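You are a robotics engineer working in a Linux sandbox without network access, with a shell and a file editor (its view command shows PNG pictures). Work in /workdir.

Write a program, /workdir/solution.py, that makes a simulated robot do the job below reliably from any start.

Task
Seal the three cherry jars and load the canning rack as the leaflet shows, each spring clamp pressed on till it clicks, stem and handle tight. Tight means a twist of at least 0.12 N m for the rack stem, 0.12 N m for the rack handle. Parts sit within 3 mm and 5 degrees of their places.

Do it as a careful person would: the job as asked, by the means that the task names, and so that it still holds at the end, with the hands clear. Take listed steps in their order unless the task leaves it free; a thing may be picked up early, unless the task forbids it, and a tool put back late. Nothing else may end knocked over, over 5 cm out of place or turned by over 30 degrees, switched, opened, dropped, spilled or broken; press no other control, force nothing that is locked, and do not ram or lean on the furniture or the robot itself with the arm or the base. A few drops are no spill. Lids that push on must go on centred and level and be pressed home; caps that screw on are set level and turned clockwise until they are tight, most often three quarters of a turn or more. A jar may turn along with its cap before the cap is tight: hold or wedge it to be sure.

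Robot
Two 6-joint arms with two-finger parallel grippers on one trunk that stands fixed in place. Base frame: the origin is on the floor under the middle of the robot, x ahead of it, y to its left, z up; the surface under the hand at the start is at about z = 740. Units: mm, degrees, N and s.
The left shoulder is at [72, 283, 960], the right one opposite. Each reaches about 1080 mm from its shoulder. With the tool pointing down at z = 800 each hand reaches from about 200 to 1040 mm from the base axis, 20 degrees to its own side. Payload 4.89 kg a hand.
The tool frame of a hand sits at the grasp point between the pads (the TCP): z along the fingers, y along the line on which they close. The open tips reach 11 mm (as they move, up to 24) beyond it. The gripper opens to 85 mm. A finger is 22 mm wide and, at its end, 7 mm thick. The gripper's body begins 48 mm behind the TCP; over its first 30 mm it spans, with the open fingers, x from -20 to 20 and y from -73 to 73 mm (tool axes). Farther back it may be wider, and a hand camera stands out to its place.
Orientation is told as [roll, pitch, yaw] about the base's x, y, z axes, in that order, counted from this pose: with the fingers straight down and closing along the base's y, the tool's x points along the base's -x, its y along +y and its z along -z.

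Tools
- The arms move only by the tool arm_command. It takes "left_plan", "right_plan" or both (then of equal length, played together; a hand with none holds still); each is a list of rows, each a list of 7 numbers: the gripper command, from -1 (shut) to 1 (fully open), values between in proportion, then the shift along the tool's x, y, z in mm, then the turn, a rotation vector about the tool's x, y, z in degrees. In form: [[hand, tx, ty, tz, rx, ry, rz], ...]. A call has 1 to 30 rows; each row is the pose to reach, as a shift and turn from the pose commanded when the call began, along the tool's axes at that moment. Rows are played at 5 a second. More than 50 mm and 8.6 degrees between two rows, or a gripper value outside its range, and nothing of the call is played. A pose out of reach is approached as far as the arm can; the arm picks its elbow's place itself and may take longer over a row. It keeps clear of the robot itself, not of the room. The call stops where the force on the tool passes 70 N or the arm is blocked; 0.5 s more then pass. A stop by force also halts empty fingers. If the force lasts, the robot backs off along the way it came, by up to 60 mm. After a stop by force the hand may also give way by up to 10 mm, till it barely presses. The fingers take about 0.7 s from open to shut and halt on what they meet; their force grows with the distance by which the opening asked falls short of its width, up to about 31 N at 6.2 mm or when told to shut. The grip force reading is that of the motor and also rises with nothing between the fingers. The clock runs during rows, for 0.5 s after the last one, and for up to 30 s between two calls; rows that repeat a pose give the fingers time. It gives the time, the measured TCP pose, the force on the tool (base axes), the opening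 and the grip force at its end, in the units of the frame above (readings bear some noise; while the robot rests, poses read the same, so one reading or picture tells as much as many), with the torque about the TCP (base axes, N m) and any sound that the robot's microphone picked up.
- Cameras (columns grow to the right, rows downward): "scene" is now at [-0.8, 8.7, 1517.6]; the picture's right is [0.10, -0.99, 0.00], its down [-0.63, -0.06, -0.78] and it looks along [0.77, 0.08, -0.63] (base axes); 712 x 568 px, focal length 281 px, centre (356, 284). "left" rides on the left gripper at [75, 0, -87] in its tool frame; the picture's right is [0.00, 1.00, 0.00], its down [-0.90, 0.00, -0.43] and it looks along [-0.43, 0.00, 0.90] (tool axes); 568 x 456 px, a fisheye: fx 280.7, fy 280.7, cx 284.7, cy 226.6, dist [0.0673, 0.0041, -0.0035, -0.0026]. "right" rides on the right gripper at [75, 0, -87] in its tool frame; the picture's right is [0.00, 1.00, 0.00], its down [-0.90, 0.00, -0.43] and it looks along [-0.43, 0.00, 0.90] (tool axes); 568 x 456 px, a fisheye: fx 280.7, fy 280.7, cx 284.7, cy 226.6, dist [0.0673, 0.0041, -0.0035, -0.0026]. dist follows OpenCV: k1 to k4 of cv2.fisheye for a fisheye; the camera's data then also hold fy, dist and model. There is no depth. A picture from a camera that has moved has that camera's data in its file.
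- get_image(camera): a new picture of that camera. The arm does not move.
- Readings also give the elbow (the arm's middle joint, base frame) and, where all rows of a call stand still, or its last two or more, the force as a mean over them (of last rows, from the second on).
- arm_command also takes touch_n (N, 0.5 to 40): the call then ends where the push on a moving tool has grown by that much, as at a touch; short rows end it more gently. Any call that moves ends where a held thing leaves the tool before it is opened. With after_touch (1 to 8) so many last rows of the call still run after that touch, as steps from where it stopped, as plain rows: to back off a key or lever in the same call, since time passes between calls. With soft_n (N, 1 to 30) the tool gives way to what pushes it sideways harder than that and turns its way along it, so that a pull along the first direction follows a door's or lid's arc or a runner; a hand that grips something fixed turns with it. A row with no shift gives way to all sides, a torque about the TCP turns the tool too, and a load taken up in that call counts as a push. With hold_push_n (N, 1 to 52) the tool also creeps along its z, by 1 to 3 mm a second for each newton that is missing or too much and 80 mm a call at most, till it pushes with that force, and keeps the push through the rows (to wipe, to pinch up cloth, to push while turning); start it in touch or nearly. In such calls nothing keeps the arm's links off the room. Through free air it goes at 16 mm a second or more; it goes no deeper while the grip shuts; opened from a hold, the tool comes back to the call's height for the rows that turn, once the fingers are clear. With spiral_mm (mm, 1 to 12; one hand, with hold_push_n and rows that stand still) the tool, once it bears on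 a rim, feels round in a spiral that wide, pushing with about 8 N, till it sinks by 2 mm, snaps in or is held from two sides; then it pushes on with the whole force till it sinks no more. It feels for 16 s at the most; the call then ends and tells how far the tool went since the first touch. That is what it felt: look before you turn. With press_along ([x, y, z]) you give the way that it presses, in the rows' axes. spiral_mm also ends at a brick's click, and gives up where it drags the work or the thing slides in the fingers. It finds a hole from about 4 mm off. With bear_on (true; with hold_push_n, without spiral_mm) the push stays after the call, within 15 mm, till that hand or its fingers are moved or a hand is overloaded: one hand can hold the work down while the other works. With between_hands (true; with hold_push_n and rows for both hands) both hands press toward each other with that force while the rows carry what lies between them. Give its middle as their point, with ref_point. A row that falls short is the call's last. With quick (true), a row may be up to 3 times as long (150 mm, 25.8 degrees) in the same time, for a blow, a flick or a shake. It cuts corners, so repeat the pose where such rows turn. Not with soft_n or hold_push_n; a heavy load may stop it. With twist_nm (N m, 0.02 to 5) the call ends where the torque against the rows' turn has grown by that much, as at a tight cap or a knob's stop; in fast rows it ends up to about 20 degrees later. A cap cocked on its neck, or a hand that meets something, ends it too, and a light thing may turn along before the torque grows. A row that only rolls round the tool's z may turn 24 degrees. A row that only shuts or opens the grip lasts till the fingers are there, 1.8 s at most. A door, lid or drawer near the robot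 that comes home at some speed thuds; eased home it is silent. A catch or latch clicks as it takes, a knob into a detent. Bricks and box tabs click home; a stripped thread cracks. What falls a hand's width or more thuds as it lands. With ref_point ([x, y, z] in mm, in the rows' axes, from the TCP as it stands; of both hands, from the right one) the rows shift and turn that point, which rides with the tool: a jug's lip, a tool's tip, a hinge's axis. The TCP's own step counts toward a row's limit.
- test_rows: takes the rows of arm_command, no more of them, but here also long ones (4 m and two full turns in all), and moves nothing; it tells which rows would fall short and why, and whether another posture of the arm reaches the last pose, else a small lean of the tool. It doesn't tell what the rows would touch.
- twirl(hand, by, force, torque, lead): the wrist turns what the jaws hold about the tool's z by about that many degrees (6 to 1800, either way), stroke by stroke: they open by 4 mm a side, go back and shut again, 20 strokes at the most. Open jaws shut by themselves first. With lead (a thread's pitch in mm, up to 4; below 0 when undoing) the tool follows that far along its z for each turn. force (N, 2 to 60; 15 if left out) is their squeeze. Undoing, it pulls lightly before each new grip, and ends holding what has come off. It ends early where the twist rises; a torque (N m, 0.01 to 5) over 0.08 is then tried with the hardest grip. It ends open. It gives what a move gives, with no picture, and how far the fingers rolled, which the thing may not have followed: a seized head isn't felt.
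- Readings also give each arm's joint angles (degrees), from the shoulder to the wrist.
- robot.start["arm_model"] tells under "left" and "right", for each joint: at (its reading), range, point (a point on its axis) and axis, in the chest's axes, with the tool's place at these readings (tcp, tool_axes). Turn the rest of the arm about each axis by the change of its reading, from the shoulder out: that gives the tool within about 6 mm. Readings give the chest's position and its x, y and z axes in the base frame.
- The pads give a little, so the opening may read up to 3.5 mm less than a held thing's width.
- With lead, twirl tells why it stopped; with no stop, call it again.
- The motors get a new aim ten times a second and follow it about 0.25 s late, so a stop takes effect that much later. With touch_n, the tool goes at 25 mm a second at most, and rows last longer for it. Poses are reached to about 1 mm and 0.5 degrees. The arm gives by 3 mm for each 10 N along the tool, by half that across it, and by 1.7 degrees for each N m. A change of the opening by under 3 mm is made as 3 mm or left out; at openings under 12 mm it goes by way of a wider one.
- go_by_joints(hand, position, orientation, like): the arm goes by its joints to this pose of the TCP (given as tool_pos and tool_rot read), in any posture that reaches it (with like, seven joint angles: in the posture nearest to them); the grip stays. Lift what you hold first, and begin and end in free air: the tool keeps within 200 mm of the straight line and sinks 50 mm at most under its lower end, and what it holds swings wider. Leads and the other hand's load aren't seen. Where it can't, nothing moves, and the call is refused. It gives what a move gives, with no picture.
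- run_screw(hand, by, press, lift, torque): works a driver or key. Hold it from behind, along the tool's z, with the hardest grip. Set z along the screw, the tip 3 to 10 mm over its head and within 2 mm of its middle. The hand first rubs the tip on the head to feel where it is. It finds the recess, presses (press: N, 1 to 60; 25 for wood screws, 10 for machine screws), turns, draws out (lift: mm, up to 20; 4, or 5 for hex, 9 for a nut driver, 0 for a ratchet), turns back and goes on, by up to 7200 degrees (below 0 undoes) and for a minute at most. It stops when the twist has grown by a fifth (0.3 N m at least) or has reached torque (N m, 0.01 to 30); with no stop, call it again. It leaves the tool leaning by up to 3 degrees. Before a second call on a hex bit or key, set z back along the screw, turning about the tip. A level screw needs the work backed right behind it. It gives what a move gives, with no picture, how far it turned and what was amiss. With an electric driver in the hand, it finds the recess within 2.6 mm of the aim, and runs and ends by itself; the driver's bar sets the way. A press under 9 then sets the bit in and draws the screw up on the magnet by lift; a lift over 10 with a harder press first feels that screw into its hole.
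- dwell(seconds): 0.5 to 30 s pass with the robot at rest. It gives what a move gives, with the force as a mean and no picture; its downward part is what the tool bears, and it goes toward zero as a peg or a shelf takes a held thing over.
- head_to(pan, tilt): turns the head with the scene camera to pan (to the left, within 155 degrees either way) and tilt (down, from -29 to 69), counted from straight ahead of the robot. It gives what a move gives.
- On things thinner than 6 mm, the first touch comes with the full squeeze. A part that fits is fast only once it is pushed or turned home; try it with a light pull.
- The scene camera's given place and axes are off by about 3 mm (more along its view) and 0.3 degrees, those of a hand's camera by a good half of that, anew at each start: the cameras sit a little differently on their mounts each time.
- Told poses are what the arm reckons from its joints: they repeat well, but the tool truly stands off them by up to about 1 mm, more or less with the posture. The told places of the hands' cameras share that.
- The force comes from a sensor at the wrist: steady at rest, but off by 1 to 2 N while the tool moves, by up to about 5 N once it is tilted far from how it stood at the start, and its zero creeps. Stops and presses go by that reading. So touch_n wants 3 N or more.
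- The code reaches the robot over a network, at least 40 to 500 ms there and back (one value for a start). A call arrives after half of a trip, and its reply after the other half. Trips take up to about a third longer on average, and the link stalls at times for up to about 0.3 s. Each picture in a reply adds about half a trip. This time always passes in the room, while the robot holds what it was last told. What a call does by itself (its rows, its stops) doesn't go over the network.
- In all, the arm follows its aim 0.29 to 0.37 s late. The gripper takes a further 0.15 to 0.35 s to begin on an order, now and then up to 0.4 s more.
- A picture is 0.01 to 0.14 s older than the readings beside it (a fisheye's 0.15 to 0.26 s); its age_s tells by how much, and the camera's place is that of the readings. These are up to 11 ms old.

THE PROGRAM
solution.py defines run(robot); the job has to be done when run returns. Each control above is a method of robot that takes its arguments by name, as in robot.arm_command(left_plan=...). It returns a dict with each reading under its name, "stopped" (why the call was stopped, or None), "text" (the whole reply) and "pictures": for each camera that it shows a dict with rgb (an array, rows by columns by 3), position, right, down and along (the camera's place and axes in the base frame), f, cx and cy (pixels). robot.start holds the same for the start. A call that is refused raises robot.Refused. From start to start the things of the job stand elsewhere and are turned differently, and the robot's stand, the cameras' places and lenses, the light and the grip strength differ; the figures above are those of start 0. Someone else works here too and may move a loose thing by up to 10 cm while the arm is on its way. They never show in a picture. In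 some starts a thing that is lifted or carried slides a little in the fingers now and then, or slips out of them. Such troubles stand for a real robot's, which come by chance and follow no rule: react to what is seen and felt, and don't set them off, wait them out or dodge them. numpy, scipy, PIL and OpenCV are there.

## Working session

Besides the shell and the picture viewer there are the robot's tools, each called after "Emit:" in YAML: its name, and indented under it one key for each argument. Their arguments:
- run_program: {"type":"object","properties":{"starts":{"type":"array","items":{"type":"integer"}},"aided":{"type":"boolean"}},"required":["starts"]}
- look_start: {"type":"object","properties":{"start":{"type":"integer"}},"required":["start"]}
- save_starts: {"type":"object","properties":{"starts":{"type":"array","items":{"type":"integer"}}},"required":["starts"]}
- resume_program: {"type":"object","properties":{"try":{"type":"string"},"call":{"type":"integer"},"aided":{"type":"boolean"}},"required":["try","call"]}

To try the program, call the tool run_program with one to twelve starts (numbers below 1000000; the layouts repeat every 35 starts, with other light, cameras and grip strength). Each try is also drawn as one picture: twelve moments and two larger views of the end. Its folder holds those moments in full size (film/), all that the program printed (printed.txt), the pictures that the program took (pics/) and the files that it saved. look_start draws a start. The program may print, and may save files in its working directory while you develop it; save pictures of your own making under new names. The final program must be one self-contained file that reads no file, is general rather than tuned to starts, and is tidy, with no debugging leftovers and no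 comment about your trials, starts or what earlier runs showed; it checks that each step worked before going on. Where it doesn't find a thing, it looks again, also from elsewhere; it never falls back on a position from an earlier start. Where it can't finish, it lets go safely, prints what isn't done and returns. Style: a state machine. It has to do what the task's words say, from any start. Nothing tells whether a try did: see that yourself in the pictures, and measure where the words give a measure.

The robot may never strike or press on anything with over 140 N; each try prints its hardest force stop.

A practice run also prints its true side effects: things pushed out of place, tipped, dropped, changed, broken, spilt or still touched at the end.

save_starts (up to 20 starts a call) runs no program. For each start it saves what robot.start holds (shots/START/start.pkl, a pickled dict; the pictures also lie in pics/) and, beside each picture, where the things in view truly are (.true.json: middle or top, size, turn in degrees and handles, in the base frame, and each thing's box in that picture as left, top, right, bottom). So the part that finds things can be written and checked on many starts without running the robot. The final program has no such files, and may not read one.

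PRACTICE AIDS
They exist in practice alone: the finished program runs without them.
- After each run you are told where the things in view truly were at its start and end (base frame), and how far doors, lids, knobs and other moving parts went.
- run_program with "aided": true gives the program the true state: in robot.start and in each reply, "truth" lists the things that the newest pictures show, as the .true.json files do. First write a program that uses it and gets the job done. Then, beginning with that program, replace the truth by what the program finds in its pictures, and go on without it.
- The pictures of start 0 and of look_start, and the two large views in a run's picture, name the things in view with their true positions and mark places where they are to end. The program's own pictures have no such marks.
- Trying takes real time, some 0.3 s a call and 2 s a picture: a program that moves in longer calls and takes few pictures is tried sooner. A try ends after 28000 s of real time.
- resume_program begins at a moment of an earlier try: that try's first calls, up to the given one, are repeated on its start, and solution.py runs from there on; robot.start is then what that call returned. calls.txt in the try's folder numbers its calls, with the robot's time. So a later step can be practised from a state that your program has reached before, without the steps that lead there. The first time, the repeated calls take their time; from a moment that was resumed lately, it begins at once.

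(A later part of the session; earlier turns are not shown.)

```bash
cd /workdir; head -22 runs/018_start6/printed.txt | cut -c1-260
```

```text
hub      t539 r [ 764.5 -344.2  777.4] [-0.1  0.2 90. ] F [0.1 0.8 0.7] M [-0.12, -0.04, 0.0] op 23.5 33.8
      retainer wheel [765.0, -345.0, 754.0] 81.0 0 [748.0, 760.0] aim [ 764. -345.]
hub      t549 r [ 763.8 -345.2  777.7] [-0.1  0.   0.1] F [0.3 1.4 0.3] M [-0.21, 0.04, 0.01] op 23.5 33.7
      retainer wheel [765.0, -345.0, 754.0] 81.0 0 [748.0, 760.0] aim [ 764. -345.]
over/2   t557 r [688.9  36.4 896.4] [-0.1 -0.4 -4.6] F [-0.3  1.  -0.7] M [-0.14, -0.03, 0.0] op 23.1 33.8
      retainer wheel [690.0, 37.0, 873.0] 73.0 0 [866.0, 879.0] aim [689.  36.]
down     t559 r [688.8  36.7 887.5] [-0.1 -0.4 -4.6] F [-0.6  0.5  0.1] M [-0.16, 0.05, 0.0] op 23.1 33.6 stopped in row 7 (right hand): touch
      retainer wheel [690.0, 37.0, 864.0] 73.0 1 [857.0, 870.0] aim [689.  36.]
spiral   t568 r [689.8  35.1 867.8] [ 0.3 -0.1 -4.5] F [-0.5  1.4  0.4] M [-0.17, 0.02, -0.01] op 22.1 33.6 the right tool went since the first touch: [0.6, -1.4, -0.4] stopped in row 3 (right hand): it sank and bears again, or is held from two sides; the comm
      retainer wheel [689.0, 35.0, 844.0] 63.0 0 [838.0, 851.0] aim [689.  36.]
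      retainer wheel [689.0, 35.0, 844.0] 63.0 0 [838.0, 850.0] aim [689.  36.]
knob     t581 r [ 911.9 -317.6  784.3] [-0.3  0.5 31.3] F [-0.4  0.1 -0.2] M [-0.04, -0.08, 0.01] op 38.1 33.5
      rack handle [912.0, -317.0, 910.0] 31.0 1 [894.0, 926.0] aim [ 912. -317.]
over/1   t589 r [689.   36.1 902.9] [  -0.1   -0.1 -179.7] F [-1.   0.9  0. ] M [-0.12, -0.15, -0.01] op 38.1 33.5
down     t591 r [689.1  35.4 891.6] [  -0.3   -0.1 -179.7] F [-0.3  0.5  1. ] M [0.08, -0.09, 0.0] op 38.1 33.8 stopped in row 8 (right hand): touch
      rack handle [689.0, 36.0, 872.0] -180.0 0 [856.0, 888.0] aim [689.  36.]
spiral   t595 r [688.8  35.2 891.6] [  -0.4    0.1 -179.9] F [0.6 1.2 0.4] M [-0.07, 0.0, -0.02] op 38.1 33.2 the right tool went since the first touch: [-0.2, -0.3, 0.0] stopped in row 3 (right hand): it sank and bears again, or is held from two sides; the co
      rack handle [689.0, 36.0, 872.0] -180.0 0 [856.0, 888.0] aim [689.  36.]
turn     t601 r [688.7  35.9 890.6] [  -0.2    0.1 -107.7] F [0.9 3.7 8.2] M [-0.21, 0.36, 0.03] op 38.1 33.9
      rack handle [689.0, 36.0, 871.0] -108.0 0 [854.0, 887.0] aim [689.  36.]
turn     t622 r [688.8  36.1 889.8] [   0.     0.1 -107.8] F [-1.4 -1.   7.2] M [-0.19, 0.02, 0.03] op 38.1 34.0
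      rack handle [689.0, 36.0, 870.0] -36.0 0 [854.0, 886.0] aim [689.  36.]
```

```bash
cd /workdir; ls; cat dev/base2.py
```

```text
dev
pics
runs
shots
solution.py
start0
tab.py
v
import math, pickle, json
import numpy as np, cv2
from scipy.spatial.transform import Rotation as Rot
np.set_printoptions(precision=1,suppress=True,linewidth=200)
R0 = np.diag([-1.0, 1.0, -1.0])
def rpy(r,p,y): return Rot.from_euler('xyz',[r,p,y],degrees=True).as_matrix()@R0
def to_rpy(R): return Rot.from_matrix(R@R0).as_euler('xyz',degrees=True)
def V(*a): return np.array(a,float)
def pol(r,a): return V(r*math.cos(math.radians(a)),r*math.sin(math.radians(a)),0)
def rot(axis,deg): return Rot.from_rotvec(np.asarray(axis,float)*math.radians(deg)).as_matrix()
Z=V(0,0,1)
def ik(side,p,R):
    sg=1 if side=='left' else -1
    w=p-242*R[:,2]-V(60,420*sg,960)
    d=math.hypot(w[0],w[1]); psi=math.atan2(w[1],w[0])+sg*math.asin(min(1,134/d))
    e=V(math.cos(psi),math.sin(psi),0); n=V(-e[1],e[0],0)
    a=np.cross(R[:,2],n); s5=np.linalg.norm(a); a/=s5
    w1=w-100*a
    span=math.hypot(w1@e,w1[2])
    q6=math.degrees(math.atan2(a@R[:,1],-(a@R[:,0])))
    return span,math.degrees(math.asin(min(1,s5))),q6
STD=('time','left_','right_','chest','head','right joints','left joints')
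class Arm:
    def __init__(s,robot,side):
        s.robot=robot; s.side=side; s.read(robot.start)
        s.grip=min(1,s.opening/42.5-1) if robot.start[side+'_finger_force']<3 else -1
    def read(s,r):
        s.r=r; s.p=np.array(r[s.side+'_tool_pos']); s.R=rpy(*r[s.side+'_tool_rot']); s.opening=r[s.side+'_opening']
        s.f=np.array(r[s.side+'_contact_force'])
    def log(s,tag):
        r=s.r; ex=[l.replace('; the commanded pose now lies on the row\'s line, as far along as the tool got','').replace('the force on the tool changed by as much as was asked','touch') for l in r['text'].split('\n') if not l.startswith(STD)]
        print('%-8s t%.0f'%(tag,r['time']),s.side[0],s.p,to_rpy(s.R),'F',s.f,'M',r[s.side+'_moment'],'op',s.opening,r[s.side+'_finger_force'],*ex)
    def path(s,p,R,step,astep):
        w=Rot.from_matrix(s.R.T@R).as_rotvec(degrees=True)
        q0=ik(s.side,s.p,s.R)[2]; qs=[q0]
        for t in np.linspace(0,1,13)[1:]:
            qs.append(ik(s.side,s.p+(p-s.p)*t,s.R@Rot.from_rotvec(w*t,degrees=True).as_matrix())[2])
        end=np.unwrap(qs,period=360)[-1]
        extra=qs[-1]-end
        n=max(1,int(math.ceil(max(np.linalg.norm(p-s.p)/step,np.linalg.norm(w+V(0,0,extra))/astep))))
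        while True:
            P=[(s.p+(p-s.p)*t,s.R@Rot.from_rotvec(w*t,degrees=True).as_matrix()@rot(Z,extra*t)) for t in np.arange(n+1)/n]
            if max(Rot.from_matrix(a[1].T@b[1]).magnitude() for a,b in zip(P,P[1:]))<math.radians(8.3): return P[1:]
            n+=1
    def row(s,p,R): return [float(s.grip),*map(float,s.R.T@(p-s.p)),*map(float,Rot.from_matrix(s.R.T@R).as_rotvec(degrees=True))]
    def cmd(s,rows,**kw):
        r=s.robot.arm_command(**{s.side+'_plan':rows},**kw); s.read(r); return r
    def move(s,p=None,R=None,step=45,astep=8,tag=None,**kw):
        p=s.p if p is None else np.array(p,float); R=s.R if R is None else R
        P=s.path(p,R,step,astep)
        while P:
            n=20 if Rot.from_matrix(s.R.T@P[min(len(P)-1,19)][1]).magnitude()>1.2 else 30
            r=s.cmd([s.row(*q) for q in P[:n]],**kw); P=P[n:]
            if r['stopped']: break
        if tag or r['stopped'] or 'out of reach' in r['text']: s.log(tag or 'STOP')
        return r
    def fine(s,p,R=None,tag=None):
        R=s.R if R is None else R
        s.move(p,R)
        for k in range(3):
            if np.linalg.norm(s.p-p)<0.35: break
            s.move(p,R)
        if tag: s.log(tag+'/%d'%k)
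    def jaw(s,mm,tag=None):
        s.grip=float(np.clip(mm/42.5-1,-1,1)); s.cmd([[s.grip,0,0,0,0,0,0]]*2)
        if tag: s.log(tag)
    def call(s,name,tag=None,**kw):
        r=getattr(s.robot,name)(**kw); s.read(r); s.log(tag or name); return r
    def pic(s):
        r=s.robot.get_image(camera=s.side); s.truth=r.get('truth'); return r['pictures'][s.side]
    def show(s,*names):
        T=s.r['truth']
        for t in T:
            if any(n in t['name'] for n in names): print('    ',t['name'],t['centre'],t['yaw'],t['tilt'],t['foot_top_z'])
    def see(s,*names):
        s.pic(); s.r['truth']=s.truth; s.show(*names); return s.truth
def look(A,target,dist,pitch,yaw=0):
    R=rpy(0,pitch,yaw); al=R@np.array([-0.43,0,0.903]); cam=np.array(target)-al*dist
    A.move(cam-R@np.array([75,0,-87.]),R)
def near(T,name,p):
    return min([t for t in T if t['name']==name],key=lambda t:np.hypot(t['centre'][0]-p[0],t['centre'][1]-p[1]))
def tell(L,name,p):
    L.pic(); t=near(L.truth,name,p); print('     ',name,t['centre'],t['yaw'],t['tilt'],t['foot_top_z'],'aim',p[:2]); return t
```

```bash
cd /workdir; cat dev/cam.py; cat dev/mont.py; cat dev/t_rack.py; cat tab.py; ls runs
```

```text
import json,cv2,numpy as np
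class Cam:
    def __init__(s,d):
        if isinstance(d,str):
            f=d[:-4] if d.endswith('.png') else d
            d=json.load(open(f+'.json')); d['rgb']=cv2.imread(f+'.png')[:,:,::-1].copy()
        s.d=d; s.rgb=d['rgb']; s.p=np.array(d['position'],float); s.A=np.array([d['right'],d['down'],d['along']],float)
        s.f=d['f']; s.c=np.array([d['cx'],d['cy']]); s.k=d.get('dist')
    def proj(s,P):
        q=(np.asarray(P,float)-s.p)@s.A.T
        if s.k is None: return s.c+s.f*q[...,:2]/q[...,2:]
        r=np.hypot(q[...,0],q[...,1])+1e-9; t=np.arctan2(r,q[...,2]); t2=t*t; k=s.k
        td=t*(1+t2*(k[0]+t2*(k[1]+t2*(k[2]+t2*k[3]))))
        return s.c+s.f*q[...,:2]*(td/r)[...,None]
    def ray(s,uv):
        m=(np.asarray(uv,float)-s.c)/s.f
        if s.k is None: d=np.concatenate([m,np.ones(m.shape[:-1]+(1,))],-1)
        else:
            td=np.hypot(m[...,0],m[...,1])+1e-9; t=td.copy(); k=s.k
            for _ in range(8):
                t2=t*t; t=td/(1+t2*(k[0]+t2*(k[1]+t2*(k[2]+t2*k[3]))))
            d=np.concatenate([m*(np.sin(t)/td)[...,None],np.cos(t)[...,None]],-1)
        d=d@s.A; return d/np.linalg.norm(d,axis=-1,keepdims=True)
    def onz(s,uv,z):
        d=s.ray(uv); return s.p+d*((z-s.p[2])/d[...,2])[...,None]
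    def plane(s,o,u,v,w,h,res):
        a,b=np.meshgrid((np.arange(int(w/res))+.5)*res-w/2,(np.arange(int(h/res))+.5)*res-h/2)
        P=np.asarray(o,float)+a[...,None]*np.asarray(u,float)+b[...,None]*np.asarray(v,float)
        uv=s.proj(P).astype(np.float32)
        return cv2.remap(s.rgb,uv[...,0],uv[...,1],cv2.INTER_CUBIC)
def tri(obs):
    A=np.zeros((3,3));b=np.zeros(3)
    for c,uv in obs:
        d=c.ray(uv); M=np.eye(3)-np.outer(d,d); A+=M; b+=M@c.p
    return np.linalg.solve(A,b)
def grid(im,w,h,res,step=10):
    im=im.copy(); ov=im.copy()
    for x in np.arange(-(w//2//step)*step,w/2,step):
        cv2.line(ov,(int((x+w/2)/res),0),(int((x+w/2)/res),im.shape[0]),(0,255,255) if x else (255,0,255),1)
    for y in np.arange(-(h//2//step)*step,h/2,step):
        cv2.line(ov,(0,int((y+h/2)/res)),(im.shape[1],int((y+h/2)/res)),(0,255,255) if y else (255,0,255),1)
    return cv2.addWeighted(im,.7,ov,.3,0)
def save(f,ims,cols=3):
    if not isinstance(ims,list): ims=[ims]
    h=max(i.shape[0] for i in ims); w=max(i.shape[1] for i in ims); cols=min(cols,len(ims))
    M=np.zeros(((len(ims)+cols-1)//cols*h,cols*w,3),np.uint8)
    for k,i in enumerate(ims):
        if i.ndim==2: i=np.dstack([i]*3)
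        M[k//cols*h:k//cols*h+i.shape[0],k%cols*w:k%cols*w+i.shape[1]]=i
    cv2.imwrite(f,M[:,:,::-1])
import sys,cv2,numpy as np
# usage: mont.py out cols scale rot files...
out,cols,sc,rot=sys.argv[1],int(sys.argv[2]),float(sys.argv[3]),int(sys.argv[4])
ims=[]
for f in sys.argv[5:]:
    crop=None
    if '@' in f: f,c=f.split('@'); crop=list(map(int,c.split(',')))
    im=cv2.imread(f)
    if crop: im=im[crop[1]:crop[3],crop[0]:crop[2]]
    if rot: im=im[::-1,::-1]
    im=cv2.resize(im,None,fx=sc,fy=sc,interpolation=cv2.INTER_CUBIC if sc>1 else cv2.INTER_AREA)
    cv2.putText(im,f.split('/')[-1][:-4],(3,14),0,0.45,(255,0,255),1)
    ims.append(im)
h=max(i.shape[0] for i in ims); w=max(i.shape[1] for i in ims)
rows=(len(ims)+cols-1)//cols
M=np.zeros((rows*h,cols*w,3),np.uint8)
for k,i in enumerate(ims): M[k//cols*h:k//cols*h+i.shape[0],k%cols*w:k%cols*w+i.shape[1]]=i
cv2.imwrite(out,M)
from cam import *
import glob
from scipy.optimize import least_squares
from scipy.spatial.transform import Rotation as Rot
np.set_printoptions(precision=2,suppress=True,linewidth=200)
def holes(q):
    H=np.array([(0,q[0]),(0,q[1]),(0,q[2]),(q[3],q[4]),(-q[3],q[4])])
    return np.vstack([H@np.array([[np.cos(a),np.sin(a)],[-np.sin(a),np.cos(a)]]) for a in np.radians([0,120,240])])
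def world(x,q):
    a=np.radians(x[3]); H=holes(q)@np.array([[np.cos(a),np.sin(a)],[-np.sin(a),np.cos(a)]])
    return np.c_[H+x[:2],np.full(15,x[2])]
q0=[41.5,61.5,81.5,17.5,77.5]; x0=np.array([689,36,744,-93.])
fs=sorted(glob.glob('../runs/008_start6/pics/*.png'))
for side in('right','left'):
  cams=[Cam(f) for f in fs if side in f]; cams=[c for c in cams if np.hypot(*(c.p[:2]-x0[:2]))<125 and c.p[2]>840][-7:]
  cams=cams[:5] if side=='left' else [c for c in cams][:5]
  obs=[]
  for c in cams:
    o=[]
    for i,P in enumerate(world(x0,q0)):
        P=P.copy()
        for it in range(2):
            g=c.plane(P,(1,0,0),(0,1,0),20,20,.25).mean(2); yy,xx=np.mgrid[:80,:80]; r=np.hypot(xx-39.5,yy-39.5)*.25
            bg=np.median(g[(r>7)&(r<9)]); fg=np.median(g[r<3]); w=np.clip((bg-g)/(bg-fg+1e-6)*1.6-.3,0,1)*(r<7.5)
            P[:2]+=[((xx-39.5)*w).sum()/(w.sum()+1e-6)*.25,((yy-39.5)*w).sum()/(w.sum()+1e-6)*.25]
        ar=w.sum()/16
        if fg<.7*bg and 60<ar<95: o.append((i,c.proj(P)))
    obs.append(o)
  def res(v):
    out=[]
    for c,o in zip(cams,obs):
        d=Cam(c.d); d.p=c.p+v[4:7]@c.A; d.A=Rot.from_rotvec(v[7:10],degrees=True).as_matrix()@c.A; d.f=c.f*(1+v[15]/100)
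        W=world(v[:4],v[10:15])
        for i,uv in o: out+=list(d.proj(W[i])-uv)
    return np.r_[out,v[4:7]/2*.15,v[7:10]/.2*.15,v[15]*100]
  r=least_squares(res,np.r_[x0,np.zeros(6),q0,0],loss='soft_l1',f_scale=.3)
  print(side,[len(o) for o in obs],r.x,np.std(r.fun), np.sqrt(np.diag(np.linalg.inv(r.jac.T@r.jac)))*.15)
import json,pickle,sys
for s in range(35):
    seen={}
    for c in ['scene','left','right']:
        for t in json.load(open(f'shots/{s}/pics/000_{c}.true.json'))['things']:
            seen[(t['name'],tuple(t['centre']))]=t
    d=pickle.load(open(f'shots/{s}/start.pkl','rb'))
    print('==',s,d['left_tool_pos'],d['right_tool_pos'],d['chest position'],d['head pan, tilt'])
    for nm in ['canning rack','cherry jar','rubber ring','glass lid','spring clamp','retainer wheel','rack stem','rack handle']:
        print('  ',nm[-6:], ' | '.join('%d,%d,%d y%d t%d'%(*t['centre'],t['yaw'],t['tilt']) for k,t in seen.items() if k[0]==nm))
    oth=set(k[0] for k in seen)-set(['canning rack','cherry jar','rubber ring','glass lid','spring clamp','retainer wheel','rack stem','rack handle'])
    if oth: print('OTHER',oth)
002_start1
004_start0
005_start0
006_start6
007_start6
008_start6
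009_start6
010_start6
011_start6
012_start6
013_start6
014_start6
015_start6
016_start6
017_start6
018_start6
```

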